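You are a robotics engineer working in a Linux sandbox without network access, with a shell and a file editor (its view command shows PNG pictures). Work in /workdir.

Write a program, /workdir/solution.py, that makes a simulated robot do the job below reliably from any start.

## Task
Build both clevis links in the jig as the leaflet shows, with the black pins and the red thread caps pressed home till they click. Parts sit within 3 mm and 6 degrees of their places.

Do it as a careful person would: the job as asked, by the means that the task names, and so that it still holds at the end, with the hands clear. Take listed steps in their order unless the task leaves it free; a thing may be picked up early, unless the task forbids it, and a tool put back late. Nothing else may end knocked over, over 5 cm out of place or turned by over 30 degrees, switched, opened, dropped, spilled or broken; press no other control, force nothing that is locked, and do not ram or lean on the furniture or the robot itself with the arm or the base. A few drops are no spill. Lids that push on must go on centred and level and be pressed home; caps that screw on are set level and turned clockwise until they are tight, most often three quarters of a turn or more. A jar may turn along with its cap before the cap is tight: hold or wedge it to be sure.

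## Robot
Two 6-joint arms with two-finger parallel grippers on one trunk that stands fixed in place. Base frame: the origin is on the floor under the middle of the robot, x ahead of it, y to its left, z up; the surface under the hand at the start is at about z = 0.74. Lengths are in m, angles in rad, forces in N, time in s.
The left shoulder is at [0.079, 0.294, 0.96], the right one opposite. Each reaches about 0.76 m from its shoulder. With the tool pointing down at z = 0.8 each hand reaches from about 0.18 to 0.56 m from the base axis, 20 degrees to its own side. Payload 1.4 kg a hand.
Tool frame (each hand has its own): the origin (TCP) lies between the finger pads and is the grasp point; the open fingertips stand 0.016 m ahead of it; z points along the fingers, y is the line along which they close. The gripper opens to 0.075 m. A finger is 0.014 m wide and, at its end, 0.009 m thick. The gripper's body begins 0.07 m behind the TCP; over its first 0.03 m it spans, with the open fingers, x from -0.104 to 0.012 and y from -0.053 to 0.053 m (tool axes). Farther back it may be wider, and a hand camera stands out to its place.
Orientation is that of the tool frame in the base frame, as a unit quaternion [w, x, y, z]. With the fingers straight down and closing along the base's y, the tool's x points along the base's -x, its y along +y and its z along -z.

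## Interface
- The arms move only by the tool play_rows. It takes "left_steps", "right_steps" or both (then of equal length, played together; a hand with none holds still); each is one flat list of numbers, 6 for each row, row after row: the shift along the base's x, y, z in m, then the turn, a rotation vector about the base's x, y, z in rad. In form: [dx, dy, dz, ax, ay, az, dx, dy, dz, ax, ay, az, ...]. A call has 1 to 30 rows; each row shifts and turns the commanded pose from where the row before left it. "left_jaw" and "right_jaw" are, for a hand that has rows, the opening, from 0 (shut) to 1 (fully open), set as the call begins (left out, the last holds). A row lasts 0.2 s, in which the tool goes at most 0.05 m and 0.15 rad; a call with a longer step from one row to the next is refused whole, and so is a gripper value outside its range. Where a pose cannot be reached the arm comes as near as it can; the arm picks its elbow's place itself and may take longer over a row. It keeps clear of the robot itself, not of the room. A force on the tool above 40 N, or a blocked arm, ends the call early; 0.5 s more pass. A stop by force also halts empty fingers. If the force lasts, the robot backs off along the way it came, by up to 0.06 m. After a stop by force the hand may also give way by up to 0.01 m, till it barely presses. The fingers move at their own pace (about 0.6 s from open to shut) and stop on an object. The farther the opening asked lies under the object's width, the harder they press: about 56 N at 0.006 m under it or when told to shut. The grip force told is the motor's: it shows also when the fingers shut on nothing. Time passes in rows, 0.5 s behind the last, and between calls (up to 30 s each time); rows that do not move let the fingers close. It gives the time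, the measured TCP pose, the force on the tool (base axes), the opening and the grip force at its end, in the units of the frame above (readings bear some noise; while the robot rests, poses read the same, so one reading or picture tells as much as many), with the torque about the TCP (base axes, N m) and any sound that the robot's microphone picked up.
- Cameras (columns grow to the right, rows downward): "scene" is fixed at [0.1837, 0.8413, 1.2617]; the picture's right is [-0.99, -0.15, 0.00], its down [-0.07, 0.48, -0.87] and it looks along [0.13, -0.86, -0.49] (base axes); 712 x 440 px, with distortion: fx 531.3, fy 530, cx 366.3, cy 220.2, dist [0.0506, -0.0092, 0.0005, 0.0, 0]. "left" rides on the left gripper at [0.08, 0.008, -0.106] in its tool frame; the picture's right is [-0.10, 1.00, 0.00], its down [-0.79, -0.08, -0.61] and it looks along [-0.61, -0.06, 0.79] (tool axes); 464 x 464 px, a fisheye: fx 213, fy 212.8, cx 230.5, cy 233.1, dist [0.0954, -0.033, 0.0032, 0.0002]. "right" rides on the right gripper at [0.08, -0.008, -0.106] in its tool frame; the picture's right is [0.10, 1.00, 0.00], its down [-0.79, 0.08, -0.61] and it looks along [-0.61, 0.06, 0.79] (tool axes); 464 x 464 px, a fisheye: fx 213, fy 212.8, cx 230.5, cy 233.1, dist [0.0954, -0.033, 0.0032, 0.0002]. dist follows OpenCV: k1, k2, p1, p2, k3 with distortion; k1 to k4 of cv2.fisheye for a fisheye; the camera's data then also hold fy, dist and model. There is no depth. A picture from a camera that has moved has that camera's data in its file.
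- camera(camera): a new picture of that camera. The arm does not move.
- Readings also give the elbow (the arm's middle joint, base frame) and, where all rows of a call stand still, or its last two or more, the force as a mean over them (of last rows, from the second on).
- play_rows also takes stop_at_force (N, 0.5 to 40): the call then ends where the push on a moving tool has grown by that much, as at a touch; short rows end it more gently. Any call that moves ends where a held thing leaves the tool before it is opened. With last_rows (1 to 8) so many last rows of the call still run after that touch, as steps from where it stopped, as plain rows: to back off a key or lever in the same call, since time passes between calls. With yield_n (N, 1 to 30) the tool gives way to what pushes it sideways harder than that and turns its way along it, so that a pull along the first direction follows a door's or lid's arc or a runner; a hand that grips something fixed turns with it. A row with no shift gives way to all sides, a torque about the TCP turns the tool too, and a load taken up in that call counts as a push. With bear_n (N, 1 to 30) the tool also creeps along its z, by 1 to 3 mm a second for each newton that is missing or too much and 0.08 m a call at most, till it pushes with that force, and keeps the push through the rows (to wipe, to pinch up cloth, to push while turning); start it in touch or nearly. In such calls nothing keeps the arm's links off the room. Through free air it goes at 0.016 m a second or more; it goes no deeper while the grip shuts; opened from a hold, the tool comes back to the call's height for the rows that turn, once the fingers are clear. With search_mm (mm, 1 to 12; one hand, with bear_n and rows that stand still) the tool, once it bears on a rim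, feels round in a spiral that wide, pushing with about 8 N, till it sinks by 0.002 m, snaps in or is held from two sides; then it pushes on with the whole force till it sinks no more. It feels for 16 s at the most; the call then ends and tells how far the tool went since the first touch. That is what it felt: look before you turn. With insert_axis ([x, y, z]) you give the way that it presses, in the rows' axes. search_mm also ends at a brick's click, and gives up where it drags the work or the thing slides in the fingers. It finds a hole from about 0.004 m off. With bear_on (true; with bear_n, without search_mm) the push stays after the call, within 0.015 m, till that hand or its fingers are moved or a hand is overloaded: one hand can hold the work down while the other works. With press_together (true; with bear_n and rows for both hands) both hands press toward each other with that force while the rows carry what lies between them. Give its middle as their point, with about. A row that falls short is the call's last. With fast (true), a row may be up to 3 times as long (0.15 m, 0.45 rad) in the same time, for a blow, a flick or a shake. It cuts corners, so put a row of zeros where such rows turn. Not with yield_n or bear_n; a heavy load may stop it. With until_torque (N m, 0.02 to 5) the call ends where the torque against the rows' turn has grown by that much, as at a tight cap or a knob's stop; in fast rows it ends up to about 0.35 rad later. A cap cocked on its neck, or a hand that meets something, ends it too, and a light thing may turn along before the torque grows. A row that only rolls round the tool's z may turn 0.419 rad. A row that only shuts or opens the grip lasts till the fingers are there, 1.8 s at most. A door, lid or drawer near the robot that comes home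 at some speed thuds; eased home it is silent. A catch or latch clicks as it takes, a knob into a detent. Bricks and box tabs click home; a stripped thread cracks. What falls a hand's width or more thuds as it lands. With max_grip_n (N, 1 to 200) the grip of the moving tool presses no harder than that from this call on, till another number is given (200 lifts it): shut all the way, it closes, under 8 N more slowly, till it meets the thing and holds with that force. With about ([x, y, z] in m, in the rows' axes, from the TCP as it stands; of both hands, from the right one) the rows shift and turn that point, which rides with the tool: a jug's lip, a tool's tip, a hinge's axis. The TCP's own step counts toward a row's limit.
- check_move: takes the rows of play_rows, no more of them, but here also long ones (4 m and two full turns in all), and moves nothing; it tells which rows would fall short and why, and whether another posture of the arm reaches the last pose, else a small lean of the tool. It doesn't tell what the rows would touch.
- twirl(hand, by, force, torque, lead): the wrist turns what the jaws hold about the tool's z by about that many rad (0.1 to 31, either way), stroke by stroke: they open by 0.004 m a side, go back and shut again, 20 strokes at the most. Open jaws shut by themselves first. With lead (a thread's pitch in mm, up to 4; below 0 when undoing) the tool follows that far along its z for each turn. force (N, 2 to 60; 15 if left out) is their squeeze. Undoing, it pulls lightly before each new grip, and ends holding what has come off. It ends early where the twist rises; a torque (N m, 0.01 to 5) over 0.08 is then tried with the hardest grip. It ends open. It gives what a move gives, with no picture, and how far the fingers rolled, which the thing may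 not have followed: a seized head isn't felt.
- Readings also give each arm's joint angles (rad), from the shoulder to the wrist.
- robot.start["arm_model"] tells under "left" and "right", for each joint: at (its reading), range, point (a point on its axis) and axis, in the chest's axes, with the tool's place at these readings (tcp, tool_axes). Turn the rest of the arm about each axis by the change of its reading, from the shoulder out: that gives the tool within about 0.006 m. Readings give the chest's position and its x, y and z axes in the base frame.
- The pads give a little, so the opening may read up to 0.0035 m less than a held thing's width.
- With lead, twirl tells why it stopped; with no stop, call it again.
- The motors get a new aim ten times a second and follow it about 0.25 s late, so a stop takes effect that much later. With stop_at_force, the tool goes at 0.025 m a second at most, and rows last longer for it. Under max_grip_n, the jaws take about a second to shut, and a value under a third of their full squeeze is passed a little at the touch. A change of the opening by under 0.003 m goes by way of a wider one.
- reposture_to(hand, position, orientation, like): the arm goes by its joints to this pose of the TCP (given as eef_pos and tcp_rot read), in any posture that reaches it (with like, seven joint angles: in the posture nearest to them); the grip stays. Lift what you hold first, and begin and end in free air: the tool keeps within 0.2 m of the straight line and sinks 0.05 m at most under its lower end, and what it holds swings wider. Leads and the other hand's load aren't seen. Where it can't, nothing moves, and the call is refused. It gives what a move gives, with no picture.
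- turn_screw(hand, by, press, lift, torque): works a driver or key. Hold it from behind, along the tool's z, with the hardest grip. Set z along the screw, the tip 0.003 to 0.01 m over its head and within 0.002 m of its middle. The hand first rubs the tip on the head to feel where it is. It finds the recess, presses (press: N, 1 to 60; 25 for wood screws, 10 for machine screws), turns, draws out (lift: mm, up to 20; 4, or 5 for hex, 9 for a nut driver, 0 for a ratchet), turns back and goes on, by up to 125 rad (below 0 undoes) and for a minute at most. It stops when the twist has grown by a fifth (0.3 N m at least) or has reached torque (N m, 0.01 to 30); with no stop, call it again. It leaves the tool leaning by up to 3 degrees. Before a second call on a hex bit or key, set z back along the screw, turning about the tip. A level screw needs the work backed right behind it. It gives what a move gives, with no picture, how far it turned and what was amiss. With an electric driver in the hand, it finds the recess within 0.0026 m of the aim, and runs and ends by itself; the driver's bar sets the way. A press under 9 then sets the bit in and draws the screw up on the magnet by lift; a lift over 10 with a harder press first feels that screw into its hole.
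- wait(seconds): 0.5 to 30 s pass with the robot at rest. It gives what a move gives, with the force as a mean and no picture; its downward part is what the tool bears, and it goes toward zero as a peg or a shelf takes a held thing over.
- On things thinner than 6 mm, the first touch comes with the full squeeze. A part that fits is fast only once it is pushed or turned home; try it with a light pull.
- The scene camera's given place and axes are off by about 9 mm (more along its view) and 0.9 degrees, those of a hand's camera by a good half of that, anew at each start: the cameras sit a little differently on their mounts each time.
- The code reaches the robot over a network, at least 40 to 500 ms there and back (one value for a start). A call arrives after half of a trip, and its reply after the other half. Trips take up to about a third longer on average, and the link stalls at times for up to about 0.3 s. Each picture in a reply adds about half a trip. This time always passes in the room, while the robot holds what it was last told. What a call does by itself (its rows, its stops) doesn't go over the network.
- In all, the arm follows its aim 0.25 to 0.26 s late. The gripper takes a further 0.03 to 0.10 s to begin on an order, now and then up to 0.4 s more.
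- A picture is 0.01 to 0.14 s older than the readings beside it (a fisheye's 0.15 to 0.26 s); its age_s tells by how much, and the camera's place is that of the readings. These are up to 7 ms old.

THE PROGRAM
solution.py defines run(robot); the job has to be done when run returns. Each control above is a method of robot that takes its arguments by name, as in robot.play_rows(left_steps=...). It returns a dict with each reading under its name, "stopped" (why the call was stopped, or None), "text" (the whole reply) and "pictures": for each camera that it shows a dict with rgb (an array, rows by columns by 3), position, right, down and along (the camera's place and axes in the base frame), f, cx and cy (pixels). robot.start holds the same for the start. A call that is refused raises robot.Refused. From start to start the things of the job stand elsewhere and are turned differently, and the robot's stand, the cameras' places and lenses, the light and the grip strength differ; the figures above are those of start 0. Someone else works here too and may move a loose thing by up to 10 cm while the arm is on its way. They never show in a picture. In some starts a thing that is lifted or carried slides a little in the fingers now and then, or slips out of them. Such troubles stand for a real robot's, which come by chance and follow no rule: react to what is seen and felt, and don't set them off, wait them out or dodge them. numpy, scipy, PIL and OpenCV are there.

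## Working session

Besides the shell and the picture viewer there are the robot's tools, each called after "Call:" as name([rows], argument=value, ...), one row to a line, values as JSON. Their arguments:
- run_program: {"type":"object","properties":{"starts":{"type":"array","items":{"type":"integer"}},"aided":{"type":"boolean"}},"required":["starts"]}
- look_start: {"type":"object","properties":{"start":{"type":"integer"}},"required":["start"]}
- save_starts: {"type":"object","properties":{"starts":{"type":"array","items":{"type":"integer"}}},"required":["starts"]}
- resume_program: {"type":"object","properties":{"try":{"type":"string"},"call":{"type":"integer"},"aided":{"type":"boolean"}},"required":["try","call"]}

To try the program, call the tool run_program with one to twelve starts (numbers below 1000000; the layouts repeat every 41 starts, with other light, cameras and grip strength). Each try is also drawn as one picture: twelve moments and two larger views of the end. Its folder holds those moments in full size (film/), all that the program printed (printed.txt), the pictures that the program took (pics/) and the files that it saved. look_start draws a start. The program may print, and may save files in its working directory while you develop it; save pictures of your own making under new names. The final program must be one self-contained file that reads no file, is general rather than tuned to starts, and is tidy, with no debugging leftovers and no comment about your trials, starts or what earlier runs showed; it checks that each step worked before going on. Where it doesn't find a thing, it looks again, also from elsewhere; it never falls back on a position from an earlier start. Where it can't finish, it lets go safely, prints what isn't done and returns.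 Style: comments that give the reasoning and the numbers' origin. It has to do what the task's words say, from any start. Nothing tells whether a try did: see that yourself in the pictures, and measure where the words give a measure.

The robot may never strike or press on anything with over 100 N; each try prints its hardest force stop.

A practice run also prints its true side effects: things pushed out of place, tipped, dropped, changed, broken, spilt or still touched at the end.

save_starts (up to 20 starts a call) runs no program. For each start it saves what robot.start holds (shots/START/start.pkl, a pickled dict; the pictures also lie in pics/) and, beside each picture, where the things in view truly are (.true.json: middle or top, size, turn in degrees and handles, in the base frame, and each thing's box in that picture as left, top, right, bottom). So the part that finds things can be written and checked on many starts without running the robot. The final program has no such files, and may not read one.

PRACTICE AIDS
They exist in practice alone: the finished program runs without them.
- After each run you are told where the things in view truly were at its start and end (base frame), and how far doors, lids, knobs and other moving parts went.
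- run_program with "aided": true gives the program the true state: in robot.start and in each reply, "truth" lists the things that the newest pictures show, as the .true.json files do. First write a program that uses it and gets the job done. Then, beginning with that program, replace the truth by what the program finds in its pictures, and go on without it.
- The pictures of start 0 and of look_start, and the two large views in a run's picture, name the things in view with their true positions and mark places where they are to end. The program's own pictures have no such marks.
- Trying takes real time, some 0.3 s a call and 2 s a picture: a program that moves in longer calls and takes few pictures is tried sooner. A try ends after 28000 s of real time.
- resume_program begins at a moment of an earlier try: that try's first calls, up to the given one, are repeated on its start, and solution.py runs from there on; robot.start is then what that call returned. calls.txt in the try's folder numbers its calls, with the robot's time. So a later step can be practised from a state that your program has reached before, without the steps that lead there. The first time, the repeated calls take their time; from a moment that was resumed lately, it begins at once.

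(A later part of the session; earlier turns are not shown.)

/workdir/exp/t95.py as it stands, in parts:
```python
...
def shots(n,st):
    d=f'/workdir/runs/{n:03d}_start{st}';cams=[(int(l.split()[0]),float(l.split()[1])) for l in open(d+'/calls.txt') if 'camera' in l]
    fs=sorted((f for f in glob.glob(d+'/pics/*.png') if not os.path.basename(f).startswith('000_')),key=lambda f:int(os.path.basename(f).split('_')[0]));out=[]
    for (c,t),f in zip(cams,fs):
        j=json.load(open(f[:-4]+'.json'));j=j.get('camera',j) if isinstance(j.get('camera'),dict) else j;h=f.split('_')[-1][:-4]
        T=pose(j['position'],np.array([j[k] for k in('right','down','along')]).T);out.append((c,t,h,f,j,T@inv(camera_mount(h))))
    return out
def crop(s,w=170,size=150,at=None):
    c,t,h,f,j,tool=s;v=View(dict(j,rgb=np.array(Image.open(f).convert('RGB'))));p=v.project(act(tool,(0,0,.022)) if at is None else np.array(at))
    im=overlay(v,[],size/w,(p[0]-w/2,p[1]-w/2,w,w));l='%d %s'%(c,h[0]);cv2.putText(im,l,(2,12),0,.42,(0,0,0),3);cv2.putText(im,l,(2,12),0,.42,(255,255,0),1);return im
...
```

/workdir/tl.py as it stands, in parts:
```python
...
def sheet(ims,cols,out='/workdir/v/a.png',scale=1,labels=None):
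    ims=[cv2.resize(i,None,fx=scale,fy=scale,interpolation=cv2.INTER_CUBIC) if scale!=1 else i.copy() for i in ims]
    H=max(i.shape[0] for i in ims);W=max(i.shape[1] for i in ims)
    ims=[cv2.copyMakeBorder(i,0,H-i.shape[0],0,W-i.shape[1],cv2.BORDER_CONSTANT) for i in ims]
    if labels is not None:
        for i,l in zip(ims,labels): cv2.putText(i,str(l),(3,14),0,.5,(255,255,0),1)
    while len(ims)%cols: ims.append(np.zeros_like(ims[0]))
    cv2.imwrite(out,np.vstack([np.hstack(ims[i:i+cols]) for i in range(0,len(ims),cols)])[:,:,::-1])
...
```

View /workdir/v/202.png

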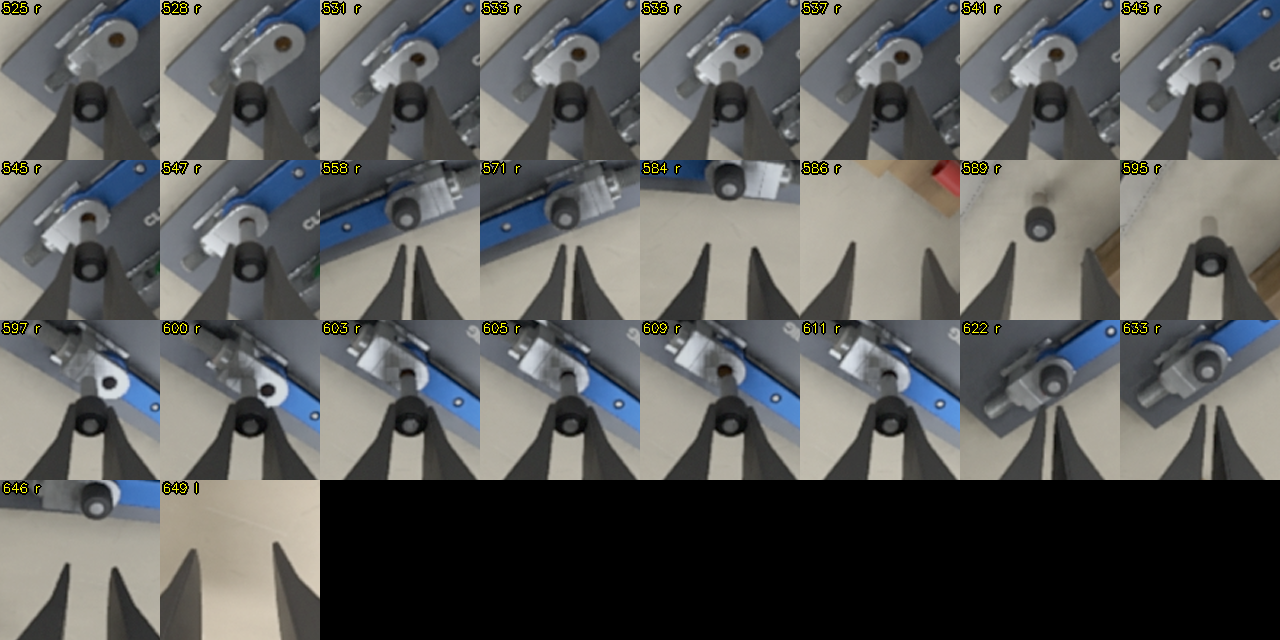

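View /workdir/v/205.png

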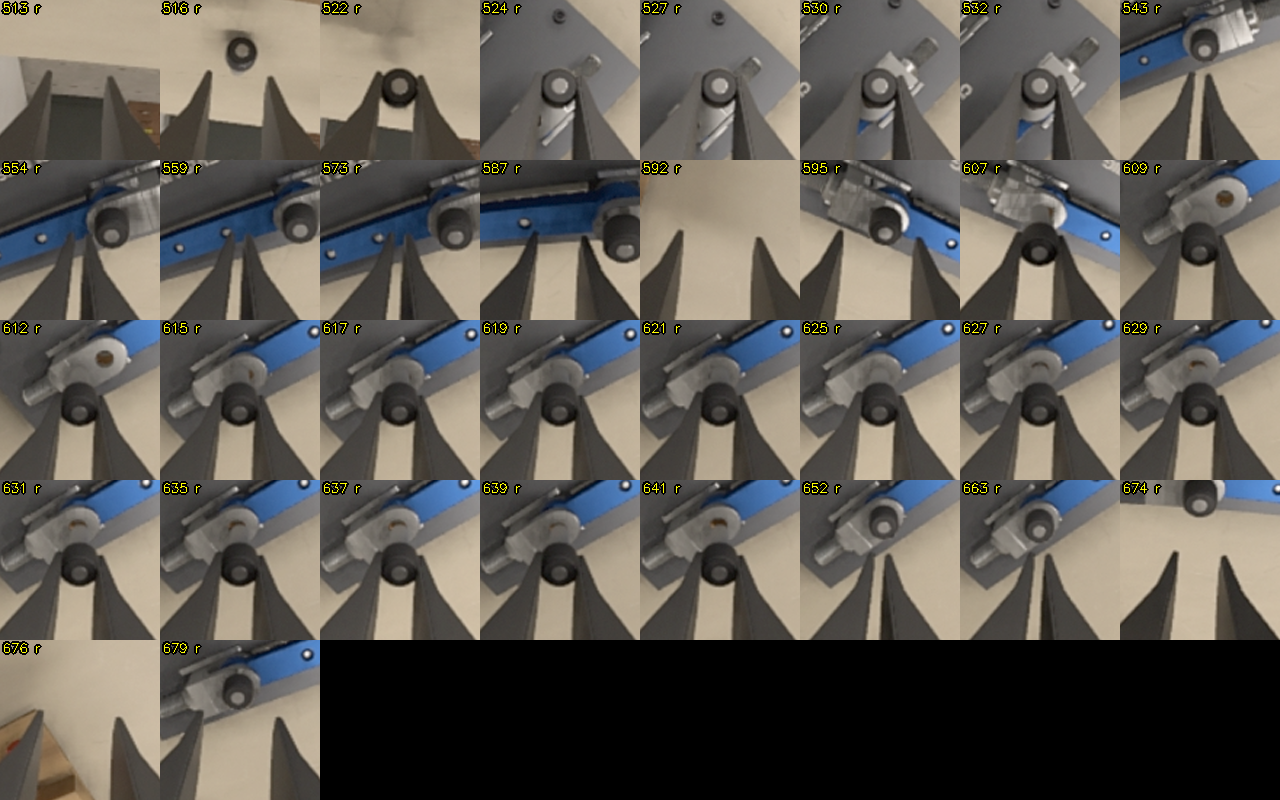

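```bash
cd /workdir && export OMP_NUM_THREADS=1 && python3 - <<'E'
import sys
exec(open('/workdir/exp/t95.py').read())
A={s[0]:s for s in shots(28,202)};B={s[0]:s for s in shots(28,205)}
ims=[crop(A[c],w=90,size=320,at=p) for c,p in ((525,(.285,.11,.775)),(558,(.285,.11,.775)),(584,(.285,.11,.775)),(597,(.285,-.01,.775)),(622,(.285,-.01,.775)),(646,(.285,-.01,.775)))]
ims+=[crop(B[c],w=w,size=320,at=p) for c,p,w in ((543,(.285,.16,.775),90),(554,(.285,.16,.775),250),(587,(.285,.16,.775),250),(595,(.285,.04,.775),120),(609,(.285,.04,.775),90),(652,(.285,.04,.775),90))]
sheet(ims,4)
E
sed -n '547,560p' runs/028_start202/calls.txt | tr '\n' ';'; grep -h "TEXT" runs/02[567]_start*/log.txt | grep -o "heard[^]]*" | sort | uniq -c; for f in runs/02[567]_start*/log.txt; do grep -l "STUCK ('pin'" $f; done; grep -B12 -A3 "PUSH" runs/025_start120/log.txt runs/025_start82/log.txt | grep -A14 "advance \[ *-*0.* 0\. *2\.\]" | cut -c1-150 | head -40
```

```text
547 1142.8 s camera;548 1145.3 s play_rows;549 1146.8 s play_rows;550 1148.8 s play_rows;551 1150.8 s play_rows;552 1152.6 s play_rows;553 1154.4 s play_rows;554 1155.6 s play_rows;555 1157.0 s play_rows;556 1158.5 s play_rows;557 1164.3 s play_rows;558 1164.6 s camera;559 1168.0 s play_rows;560 1171.1 s play_rows;      2 heard: pop'
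    255 heard: snap'
      1 heard: thud'
      1 heard: thud', 'stopped in row 14 (right hand): the held thing left the tool; the commanded pose is now the measured one'
      1 heard: thud', 'stopped in row 4 (left hand): the held thing left the tool; the commanded pose is now the measured one'
```

View /workdir/v/a.png

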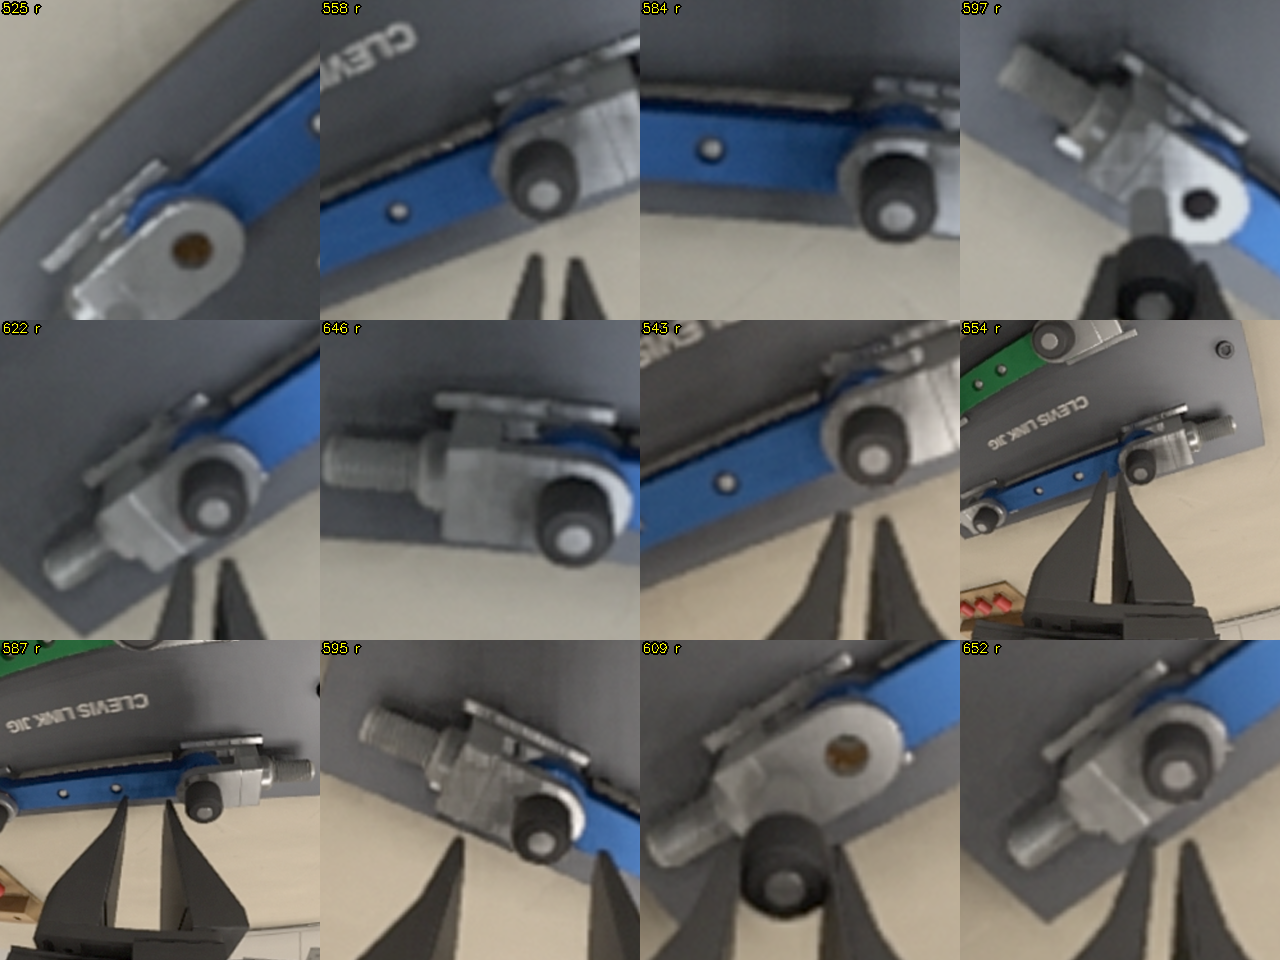

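```bash
cd /workdir; ls; wc -l src/*
```

```text
__pycache__
build.sh
dev.py
exp
final.sh
final_028.txt
lb
lg
pics
plot.py
runs
shots
solution.py
src
src_014
src_017
src_018
src_019
src_020
src_022
src_025
src_026
src_027
src_028
start0
tl.py
v
   169 src/10_geometry.py
   280 src/20_vision.py
   118 src/30_models.py
   110 src/35_calibration.py
    72 src/40_room.py
   235 src/45_arm.py
   136 src/50_scene.py
   395 src/55_find.py
   365 src/60_plan.py
   145 src/65_look.py
   187 src/70_skills.py
   329 src/75_fit.py
   185 src/80_job.py
    11 src/90_run.py
  2737 total
```

```bash
cd /workdir; cat src/75_fit*
```

```text
# ---------------------------------------------------------------- fitting a part to its seat
# A fork goes in along its -x, all other parts along their -z. Sizes are in mm.

# How far a part is from its seat when its leading end meets the peg, the rails, the hole or the stud.
MOUTH = {"blue": 9.3, "green": 9.3, "bush": 9.4, "fork": 46.0, "pin": 29.7, "cap": 20.0}
# Where its other end lies, on which the shut fingers can push, and the forces (N) to try in turn.
# About 5 N make a pin or a cap click; 10 N sideways would bend the wrist too far.
PUSHING = {"blue": (4.5, (6,)), "green": (4.5, (6,)), "bush": (5.5, (6,)), "fork": (57.5, (2,)),
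           "pin": (21.2, (6, 12, 20)), "cap": (10.9, (5, 8))}
CLICKING = ("pin", "cap")
# Where a round part can be stood on something firm and flat beside its mouth, from its seat, and how high
# over the plate that is: the bar where the saddle carries it, the fork's back, and the plate itself.
FOOTHOLDS = {"bush": ((-22, 0, 9.4), SADDLE + 9), "pin": ((16, 0, 29.7), 2 * FORK_HEIGHT), "cap": ((3.7, 0, 27), 0)}
# Aims for getting in, along the line of sight and across it; the arm's own aim scatters by some 0.7 mm.
AIMS = ((0, 0), (0, 0), (-1, 0), (1, 0), (0, 0), (0, 0.9), (0, -0.9), (-2, 0), (2, 0), (0, 0))
ENTERED = {"pin": 10, "cap": 5}     # so far past the mouth it is surely in; a pin has to have reached the bush
FINGER_END = 6.0        # the thickness of a finger where it pushes sideways


class Blocked(Trouble):
    """A part that is held as it should be finds no way into its seat."""


def bases_of(seat):
    """The seats of the parts that this one goes into or onto, the one that it meets first coming last."""
    kind, nest, end = seat
    bar, fork = (nest, nest, 0), ("fork", nest, end)
    return {"bush": [bar], "pin": [bar, fork], "cap": [fork]}.get(kind, [])


class Fitter(Carrier):
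    """One arm bringing one part to its seat; target is that seat's pose as the last picture had it."""

    def __init__(self, station, move):
        super().__init__(station, move)
        self.seat, self.out = move.goal.seat, np.eye(3)[0 if self.kind == "fork" else 2]
        self.jig = self.target = None
        self.left_at = MOUTH[self.kind]         # how far from its seat it may be once it is let go
        self.felt = 0.0                         # how far from it the last push ended
        self.astray = False                     # whether it should have shown on its way in, but did not
        self.knocked = None                     # the seat of a part under it that is no longer there

    # ---- looking

    def sight(self, view, learn=False):
        """Measure the part and its seat in the same picture, so that the arm's errors cancel."""
        world = self.world
        if self.load and not self.holding():
            raise Trouble(f"the {self.kind} has slipped out")

        def screens(jig, without=None):
            own = view.tool @ self.load.H if self.load else self.part.T
            return ([(part.shape, jig @ part.T, 1.5 * MM) for seat, part in world.seated.items() if seat != without]
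                    + [(self.part.shape, own, 1.5 * MM)] * (without != self.seat))

        found = sight_jig(world.calibration, view, screens(world.calibration.jig()), learn)
        say("jig m%.2f l%d" % (found.match, found.length), fmt(step_between(world.calibration.jig(), found.T)), np.sqrt(np.diag(found.cov)[:3]) / MM)  #dbg
        self.jig = world.calibration.jig() if view.jig is None else view.jig
        keep(view, JIG, self.jig, "jig", screens(self.jig))  #dbg
        if self.load:
            self.load.refit(view, screens(self.jig, self.seat))
        self.target = self.jig @ seat_pose(*self.seat)
        for base in bases_of(self.seat):
            # On its pegs a bar can turn by 3 degrees. A fork slides between its rails until it is pinned.
            part, slides = world.seated[base], self.kind == "pin" and self.load is not None
            play = spread((0.3, 0.3, 0.2), (0.2, 0.2, 1.6)) if base[0] in NESTS else spread(
                (2 if slides else 0.4, 0.9, 0.2), (0.2, 0.2, 2))
            found = fit(view, part.shape, self.jig @ seat_pose(*base), play, screens(self.jig, base), 1000)
            say("base m%.2f l%d" % (found.match, found.length), fmt(untwist(inv(self.jig @ seat_pose(*base)) @ found.T)), base[0])  #dbg
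            keep(view, part.shape, found.T, "base", screens(self.jig, base))  #dbg
            if found.match > 0.5 and found.length > 80:
                part.T = inv(self.jig) @ found.T
            elif found.match < 0.3 and found.length > 120 and view.jig is not None:
                self.knocked = self.knocked or base
            self.target = self.seat_on(base)

    def seat_on(self, base):
        """The seat's pose as it lies on that seated part."""
        return self.jig @ self.world.seated[base].T @ inv(seat_pose(*base)) @ seat_pose(*self.seat)

    def offset(self):
        """Where the held part is, in mm from its seat."""
        return (inv(self.target) @ self.arm.pose() @ self.load.H)[:3, 3] / MM

    def out_by(self, T):
        return (inv(self.target) @ T)[:3, 3] @ self.out / MM

    def inspect(self, view):
        """How far out of its seat the part that was let go lies; None if it does not lie on its way in."""
        self.sight(view)
        free = spread((3, 1, 0.4), (1, 0.5, 1.5)) if self.kind == "fork" else spread((0.5, 0.5, 2.5), 1.5)
        others = [(part.shape, raised(self.jig @ part.T, -2 * MM), 0) for part in self.world.seated.values()]
        fits = [fit(view, self.part.shape, self.target @ pose(self.out * far * MM), free, others, 600)
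                for far in np.arange(0, self.left_at + 3, 8)]
        # Seen from straight above, a part's height hardly shows; then what the fingers felt decides.
        found = max(fits, key=lambda found: found.match + found.support - 0.025 * abs(self.out_by(found.T) - self.felt))
        say("SEATED m%.2f s%.2f l%d" % (found.match, found.support, found.length), fmt(untwist(inv(self.target) @ found.T)), np.array([f.match + f.support for f in fits]))  #dbg
        keep(view, self.part.shape, found.T, "seated", others)  #dbg
        shows = found.match + found.support > 1.22      # the bar's eye alone gives a fork's outline up to 1.2
        self.astray = not shows and found.length > 60
        if shows:
            self.part.T = found.T
            # A bush that held the fingers up is not in, whatever the picture seems to show.
            return max(self.out_by(found.T), self.felt - 3 if self.kind == "bush" else -np.inf)

    def clicked(self):
        """The catch snaps as it takes, and pops if it is pulled out again."""
        return self.kind in CLICKING and self.station.sounds[-1:] in (["snap"], ["click"])

    # ---- with the part in the fingers

    def line_up(self, shift, tolerance):
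        """Bring the part to its seat, shifted so, till a picture shows it there within the tolerances."""
        for _ in range(4):
            self.arm.line(self.tool_for(self.target, shift), step=0.006, learn=0.5, shake=True)
            self.sight(self.arm.look())
            say("line_up", self.offset() - shift, fmt(step_between(self.tool_for(self.target, shift), self.arm.pose()))[3:])  #dbg
            if np.linalg.norm((self.offset() - shift) / tolerance) < 1:
                break

    def advance(self, shift):
        """Move slowly where the part may touch: the soft arm pushes with under 1 N for each mm held back."""
        self.arm.line(self.tool_for(self.target, shift), step=0.0025, learn=0)
        say("advance", np.array(shift), self.offset(), self.station.sounds)  #dbg
        return self.offset()

    def press(self, tool, point, forces):
        """Press toward the seat with growing force, until a click."""
        for force in forces:
            if not self.clicked():
                self.arm.press(tool, -self.target[:3, :3] @ self.out * force, point)
                say("press", force, fmt(step_between(tool, self.arm.pose())), self.station.sounds)  #dbg
        self.arm.relax()

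    def go_in(self, aim):
        """From just before the mouth, feel whether the part goes in at aim; returns how far it got."""
        mouth = MOUTH[self.kind]
        at = self.advance(aim - (6 if self.kind == "pin" else 8) * UP)
        if self.kind == "pin" and at[2] < mouth - 2.5:
            # Once it is in the fork's upper ear, the pin draws the fork into line with the bush.
            self.target = self.seat_on(bases_of(self.seat)[0])
            self.advance(aim - 6 * UP)
        if self.kind in CLICKING and at[2] < mouth - 2.5:
            at = self.advance(aim - 16 * UP)
        return at

    def line_of_sight(self):
        """From the camera to the held part, in the tool's axes."""
        return unit(self.load.H[:3, 3] - self.world.calibration.mount(self.arm.hand)[:3, 3])

    def grip_higher(self, by):
        """Grip the part afresh where it stands."""
        arm = self.arm
        arm.relax()
        stands = arm.pose() @ self.load.H
        arm.grip(self.opening(stands))
        arm.settle(raised(arm.pose(), by), (1.5, 1.5, 1))
        arm.grip(0)
        self.load = Load(self.part, inv(arm.pose()) @ stands, arm.pose())
        self.load.shift((0, -self.load.H[1, 3], 0))
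        say("REGRIP", self.load.H[:3, 3] / MM, arm.width / MM)  #dbg

    def gauge(self, regrip=True):
        """A picture tells the held part's place well but for its distance from the camera. Stood on
        something, it has a known height, and that gives the distance, unless a fingertip touches first."""
        shift, level = FOOTHOLDS[self.kind]
        rest = self.tool_for(self.target, shift)
        self.arm.line(raised(rest, 4 * MM), step=0.006, learn=0)
        self.arm.line(raised(rest, -4.5 * MM), step=0.003, learn=0)
        self.sight(self.arm.look())
        tool, ray = inv(self.jig) @ self.arm.pose(), self.line_of_sight()
        gap = act(tool @ self.load.H, np.vstack(self.part.shape.corners))[:, 2].min() - level * MM
        tips, dip = fingers(tool, self.arm.width)[:, 2].min() - level * MM, -tool[2, :3] @ ray
        if tips > MM and abs(gap) < 8 * MM:
            # The gap is measured to 0.45 mm, the distance was known to 2 mm: (0.45 / 2) ** 2 = 0.05.
            self.load.shift(ray * gap * dip / (dip ** 2 + 0.05))
        say("GAUGE gap %.1f tips %.1f dip %.2f" % (gap / MM, tips / MM, dip), fmt(step_between(rest, self.arm.pose()))[:3])  #dbg
        if self.kind == "bush" and regrip and tips < 4.3 * MM:
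            # The fingertips would meet the bar before it is clear that the bush has gone in.
            self.grip_higher(6 * MM - tips)
            self.gauge(regrip=False)
            return
        self.arm.line(raised(self.arm.pose(), 4.5 * MM), step=0.004, learn=0)

    def enter(self):
        """Get the part's leading end onto the pegs or the stud, or into the hole; the chamfers catch it
        from about a millimetre off."""
        mouth = MOUTH[self.kind]
        for count, (along, across) in enumerate(AIMS):
            if count in (0, 4) and self.kind in FOOTHOLDS:
                self.gauge()
            ray = unit(self.target[:3, :3].T @ self.arm.pose()[:3, :3] @ self.line_of_sight() * (1, 1, 0))
            aim = along * ray + across * np.cross(ray, UP) + mouth * UP
            self.line_up(aim + 3.5 * UP, (0.8, 0.8, 2.5))
            at = self.go_in(aim)
            # A bar or a bush that has gone down well off its axis has only tipped what is under it.
            if at[2] < mouth - ENTERED.get(self.kind, 3) and (self.kind in CLICKING or np.hypot(*at[:2]) < 3.4):
                return
            say("BLOCKED", at, ray)  #dbg
            self.advance(at * (1, 1, 0) + (mouth + 4) * UP)
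        raise Blocked(f"the {self.kind} does not go in")

    def drop_in(self):
        """A bar or a bush: the fingertips meet the work first, and it falls the last bit."""
        self.enter()
        self.press(self.tool_for(self.target), self.load.H[:3, 3], (2,))

    def snap_in(self):
        self.enter()
        for _ in range(3):
            if self.offset()[2] > 5 and not self.clicked():
                self.advance((0, 0, max(2, self.offset()[2] - 12)))
        # If it does not click now it is cocked in the fingers, and more force would not help.
        self.press(self.tool_for(self.target), self.load.H[:3, 3], (5, 7))

    def lay_in(self):
        """A fork is set on the plate with just its round nose between the rails, which then guide it. Held, it
        would jam on the bar as the wrist bends, so it is let go before that and pushed the rest of the way."""
        self.line_up((43, 0, 3.5), (2, 1.3, 2))
        if (np.abs(self.advance((43, 0, 0))[1:]) > (2.6, 3.8)).any():
            raise Blocked("the fork does not get down between its rails")
        if self.move.width < 0.05:      # else a finger is in front of its nose
            self.advance((28, 0, 0))
        self.left_at = self.felt = self.offset()[0]
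        self.advance((self.left_at, 0, -2))
        self.arm.relax()

    def fit_in(self):
        self.carry(self.move.place)
        self.sight(self.arm.look(), learn=True)
        if self.knocked:
            raise Trouble(f"the {self.knocked[0]} is no longer in its seat")
        self.station.sounds.clear()
        {"fork": self.lay_in, "pin": self.snap_in, "cap": self.snap_in}.get(self.kind, self.drop_in)()
        self.let_go()

    def is_in(self):
        """Whether the held part is so far in that drawing it out might take the others along."""
        offset = self.offset()
        return offset @ self.out < MOUTH[self.kind] - 5 and np.linalg.norm(np.cross(offset, self.out)) < 5

    def back_out(self):
        """Draw the held part back from the mouth."""
        far = MOUTH[self.kind] + 6 - self.offset() @ self.out
        self.arm.line(pose(self.target[:3, :3] @ self.out * max(far, 0) * MM) @ self.arm.pose(), step=0.005, learn=0)

    # ---- with the part let go

    def pushing_grips(self):
        """Poses of the tool in the seat's frame, its shut fingers on the seated part's end, with their point
        of touch and lean. Parts that lie level are pushed with the outside of a finger, the others with the tips."""
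        end, outward = self.out * PUSHING[self.kind][0] * MM, self.target[:3, :3] @ self.out
        level = abs(outward[2]) < 0.5
        yaws = heading(outward) + np.array([90, -90]) * DEG if level else np.arange(-120, 121, 15) * DEG
        for yaw, tilt in product(yaws, (-30, -25, -18, -10, 0, 10, 20)):
            R = tool_axes(yaw, tilt * DEG)
            x, z = near_tip(tilt, 7 * level)
            touch = np.array([x, -np.sign(R[:, 1] @ outward) * FINGER_END * level, z]) * MM
            yield inv(self.target) @ pose(act(self.target, end) - R @ touch, R), touch, abs(tilt)

    def push(self):
        """Push the part home with shut fingers; a fork only if it is seen to lie straight before its seat."""
        G, touch, lean = (np.array(column) for column in zip(*self.pushing_grips()))
        opening = {"bush": 0.011, "fork": 0, "cap": 0}.get(self.kind, 0.005)
        back, near = (pose(self.out * far * MM) for far in (self.left_at + 6, 6))
        ways = np.stack([self.target @ back @ G, self.target @ near @ G], 1)
        # Where loose parts leave no room at all, they have to be brushed aside.
        best = (self.station.best_of(ways, lean / 20, opening, self.world.room())
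                or self.station.best_of(ways, lean / 20, opening, Room(self.world.fixed(), self.world.walls)))
        if not best:
            raise Trouble(f"no hand gets behind the {self.kind}")
        self.arm, G, touch = self.station.use(best[0]), G[best[1]], touch[best[1]]
        say("PUSH", best[0], ypr(self.target @ G), self.left_at)  #dbg
        room = Room(self.world.things() + [(self.part.shape, self.part.T)], self.world.walls)
        self.arm.travel(raised(self.target @ back @ G, 0.018 * (opening == 0)), room, opening)
        if self.kind != "fork":
            self.sight(self.arm.look())
        elif self.inspect(self.arm.look()) is None:
            return
        self.arm.line(self.target @ back @ G, step=0.006, learn=0.5, shake=True)
        self.arm.settle(self.target @ back @ G, (2, 2, 1.5))
        self.arm.line(self.target @ G, step=0.004, learn=0)
        self.press(self.target @ G, touch, PUSHING[self.kind][1])
        self.felt = self.out_by(self.arm.pose() @ inv(G))
        say("felt", self.felt)  #dbg
        clear = self.target @ pose(self.out * 0.008) @ inv(self.target) @ self.arm.pose()
        self.arm.line(clear, raised(clear, 0.02), step=0.008, learn=0)

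    def is_home(self):
        """Pins and caps are home when they have clicked; the others when a picture shows them there."""
        if self.kind in CLICKING:
            return self.clicked()
        far = self.inspect(self.arm.look())
        return far is not None and far < 1.8

    def review(self):
        """How far out of its seat the part lies, seen afresh from wherever it shows; None if it is not there."""
        for yaw in (0, 1, -1):
            view = self.station.view_of((self.world.calibration.jig() @ seat_pose(*self.seat))[:3, 3], yaw)
            if view:
                self.arm, far = self.station.arms[view.hand], self.inspect(view)
                if far is not None:
                    return far

    def finish(self):
        """See the part home. If that fails, it counts as loose again."""
        world, part = self.world, self.part
        home = self.kind != "fork" and self.is_home()
        for _ in range(2):
            # A push on a bush that lies askew would tip the bar out of its nest.
            if not home and (self.kind == "fork" or not self.astray):
                self.push()
                home = self.is_home()
        far = None if home else self.review()
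        # A bush's height shows only to some 3 mm, but it is either down or up on the bar's rim.
        limit = MOUTH["bush"] / 2 if self.kind == "bush" else 2.2
        if home or far is not None and self.kind not in CLICKING and far < limit:
            say("HOME", self.seat)  #dbg
            part.T = seat_pose(*self.seat)
            world.seated[self.seat] = part
        elif far is None:
            self.station.find_again(part, self.target[:3, 3], self.picked_at[:3, 3])
        else:
            say("STUCK", self.seat, far)  #dbg
            part.way_out = self.target[:3, :3] @ self.out * max(MOUTH[self.kind] + 2 - far, 1) * MM
            part.failures += 1
            world.loose.append(part)
```

```bash
cd /workdir; cat src/80_job* src/90_run*
```

```text
# ---------------------------------------------------------------- the whole job

ORDER = ("blue", "green", "bush", "fork", "pin", "cap")         # the leaflet's steps
NAMES = {"blue": "bar", "green": "bar", "bush": "bush", "fork": "fork", "pin": "lock pin", "cap": "thread cap"}


def seats_of(kind):
    return [(kind, kind, 0)] if kind in NESTS else [(kind, nest, end) for nest in NESTS for end in (1, -1)]


def step_before(seat):
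    kind, nest, end = seat
    return None if kind in NESTS else (nest, nest, 0) if kind == "bush" else (ORDER[ORDER.index(kind) - 1], nest, end)


def persist(action, *arguments):
    """An arm that was stopped has backed off by itself, so what it was doing is worth trying again."""
    for last in (False, False, True):
        try:
            return action(*arguments)
        except Trouble:
            say("TROUBLE again", __import__("sys").exc_info()[1])  #dbg
            if last:
                raise


class Job:
    def __init__(self, robot):
        self.station, self.fitter = Station(robot), None
        self.tried = {}         # for each seat, the fitter that last left a part there

    def clear_hand(self):
        """Leave the fingers empty and clear; tells whether they still had the part and laid it down again."""
        fitter = self.fitter
        fitter.arm.relax()
        if not fitter.holding():
            fitter.withdraw()
            return False
        if fitter.target is not None:
            if fitter.is_in():
                fitter.let_go()
                return False
            fitter.back_out()
            fitter.target = None
        fitter.put_back()
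        return True

    def free_hand(self):
        """As clear_hand; but a part that is caught and will not come away is let go where it is."""
        try:
            return persist(self.clear_hand)
        except Trouble:
            persist(self.fitter.withdraw)
            return False

    def make(self, move):
        """Make one move of one part, and tidy up if it goes wrong."""
        station, part = self.station, move.part
        self.fitter = fitter = persist(Fitter, station, move)
        try:
            seen = fitter.approach()
            if seen is None:
                say("REPLAN")  #dbg
                part.failures += 0.5
                if part.seen_in is not fitter.arm.seen:
                    station.world.misses.append((part.middle(), fitter.arm.seen.T[:3, 3]))
                    station.find_again(part, part.middle())
                return
            fitter.pick(seen)
            if not move.place.seat:
                fitter.put_down(move.place)
                if move.rough or move.place.tips:
                    part.failures = -1
                    station.find_again(part, part.middle())
                return
            fitter.fit_in()
        except Trouble as trouble:
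            say("TROUBLE", trouble)  #dbg
            where, carried = fitter.arm.pose()[:3, 3], part not in station.world.loose
            laid_down = self.free_hand()
            if laid_down and isinstance(trouble, Blocked) and part.kind == "cap" and not station.world.in_cradle(part):
                # Perhaps it met the stud with its closed end.
                part.failures, part.sure = part.failures + 1, 9
                part.turn_round()
                return
            if laid_down or not carried:
                if is_upright(part.kind, part.T):       # it may be gripped from any side, so try another
                    station.world.misses.append((part.middle(), act(part.T @ move.G @ HOVER, EYE)))
                persist(station.find_again, part, part.middle())
                return
            if fitter.target is None:
                persist(station.find_again, part, where, part.middle())
                return
        self.tried[move.goal.seat] = fitter
        persist(fitter.finish)

    def found_in(self, seat):
        """Whether a part that was lost sight of lies in its seat after all; it is then seen home."""
        fitter = self.tried.pop(seat, None)
        if not fitter or fitter.review() is None:
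            return False
        fitter.part = Part(fitter.kind, fitter.part.T)
        self.station.sounds.clear()
        fitter.finish()
        return True

    def reopen(self, seat):
        """A part has been knocked from its seat. Unless it can be pushed home again it has to be looked for,
        and so do those that were fitted after it."""
        world = self.station.world
        part = world.seated.pop(seat)
        lost = [] if persist(self.found_in, seat) else [part]
        for other in list(world.seated):        # they are listed in the order in which they were fitted
            if step_before(other) not in (None, *world.seated):
                lost.append(world.seated.pop(other))
        for part in lost:
            persist(self.station.find_again, part, act(world.calibration.jig(), part.middle()))

    def plan(self, kind, seats):
        """The next move for these seats. A pin that has fallen onto one of the parts is taken away first,
        and so is whatever lies in the way to a seat or leaves the fingers no room."""
        world, active = self.station.world, self.station.active
        parts = world.parts(kind)

        def aside(others):
            moves = (Planner(world, other.kind).choose([other], seats_of(other.kind)[:1], active, aside=True)
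                     for other in others if other.failures < 4)
            return next(filter(None, moves), None)

        planner = Planner(world, kind)
        in_the_way = [other for other in obstacles(world, seats) if other.kind != kind]
        move = aside(world.fallen_on(parts) + in_the_way) or planner.choose(parts, seats, active)
        if move and (move.cost < 8 or move.part.kind != kind):
            return move
        pairs = [(move.part, move.goal.seat)] if move else zip(parts, seats)
        return (aside(other for pair in pairs for other in planner.hindrances(*pair)) or move
                or aside(obstacles(world, seats, 0.05) + world.beside(parts, 0.05)))

    def fill(self, kind):
        """Seat all parts of one kind."""
        station, world, yaws = self.station, self.station.world, [-0.3, 0.9, -1.1]
        for _ in range(5 * len(seats_of(kind)) + 8):
            seats = [seat for seat in seats_of(kind)
                     if seat not in world.seated and step_before(seat) in (None, *world.seated)]
            if not seats or not yaws:
                return
            move = self.plan(kind, seats)
            if move:
                say("MOVE", move.goal.seat, move.hand, "cost %.1f w%.0f" % (move.cost, move.width / MM), move.part.T[:3, 3], ypr(move.part.T @ move.G), "ROUGH" * move.rough, "direct" if move.place.seat else "via %s" % move.place.way[-1][:3, 3])  #dbg
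                self.make(move)
                if self.fitter.knocked:
                    say("KNOCKED", self.fitter.knocked)  #dbg
                    self.reopen(self.fitter.knocked)
                continue
            say("NO MOVE", kind, seats, [part.T[:3] for part in world.parts(kind)])  #dbg
            # Parts for which there is no move may have been seen wrongly.
            doubtful = [part for part in world.loose
                        if part.kind == kind and part.failures < 3 or part in obstacles(world, seats)]
            for part in doubtful:
                persist(station.find_again, part, part.middle())
            if doubtful or not world.parts(kind) and any(persist(self.found_in, seat) for seat in seats):
                continue
            if not persist(station.search_table, kind, yaws[0]):
                yaws.pop(0)

    def build(self):
        persist(self.station.look_round)
        # What could not be found or reached at first may be had once the table is emptier.
        for kind in ORDER * 2:
            try:
                self.fill(kind)
            except Trouble as trouble:
                print(f"Trouble with a {NAMES[kind]}: {trouble}")

    def leave(self):
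        """Let go of whatever is still held, and take the working hand out of the way."""
        if self.fitter and self.fitter.load:
            self.free_hand()
        persist(self.station.park)

    def undone(self):
        seated = self.station.world.seated if self.station.world else {}
        return [seat for kind in ORDER for seat in seats_of(kind) if seat not in seated]


def run(robot):
    job = Job(robot)
    for step in (job.build, job.leave):
        try:
            step()
        except Trouble as trouble:
            print(f"Gave up: {trouble}.")
    for kind, nest, _ in job.undone():
        print(f"Not done: a {NAMES[kind]} of the {nest} link is not in its place.")
```

```bash
cd /workdir; ls runs | tail -14; ls runs/028_start202 | head -20; sed -n 520,570p runs/028_start202/calls.txt | cut -c1-260; cat runs/028_start202/printed.txt
```

```text
027_start193
027_start194
028_start200
028_start201
028_start202
028_start203
028_start204
028_start205
028_start206
028_start207
028_start208
028_start209
028_start210
028_start211
calls.txt
film
film.png
pics
printed.txt
solution.py
520 1092.0 s play_rows
521 1093.4 s play_rows
522 1095.0 s play_rows
523 1095.3 s camera
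524 1100.7 s play_rows
525 1101.0 s camera
526 1103.0 s play_rows
527 1104.6 s play_rows
528 1104.9 s camera
529 1106.8 s play_rows
530 1110.6 s play_rows
531 1110.9 s camera
532 1114.5 s play_rows
533 1114.8 s camera
534 1118.7 s play_rows
535 1119.0 s camera
536 1122.8 s play_rows
537 1123.1 s camera
538 1125.9 s play_rows
539 1127.4 s play_rows
540 1130.8 s play_rows
541 1131.1 s camera
542 1134.8 s play_rows
543 1135.1 s camera
544 1138.6 s play_rows
545 1138.9 s camera
546 1142.5 s play_rows
547 1142.8 s camera
548 1145.3 s play_rows
549 1146.8 s play_rows
550 1148.8 s play_rows
551 1150.8 s play_rows
552 1152.6 s play_rows
553 1154.4 s play_rows
554 1155.6 s play_rows
555 1157.0 s play_rows
556 1158.5 s play_rows
557 1164.3 s play_rows
558 1164.6 s camera
559 1168.0 s play_rows
560 1171.1 s play_rows
561 1172.7 s play_rows
562 1175.7 s play_rows
563 1177.3 s play_rows
564 1180.3 s play_rows
565 1182.1 s play_rows
566 1183.9 s play_rows
567 1185.7 s play_rows
568 1187.1 s play_rows
569 1189.2 s play_rows
570 1190.5 s play_rows
Not done: a lock pin of the blue link is not in its place.
Not done: a lock pin of the blue link is not in its place.
Not done: a thread cap of the blue link is not in its place.
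Not done: a thread cap of the blue link is not in its place.
```

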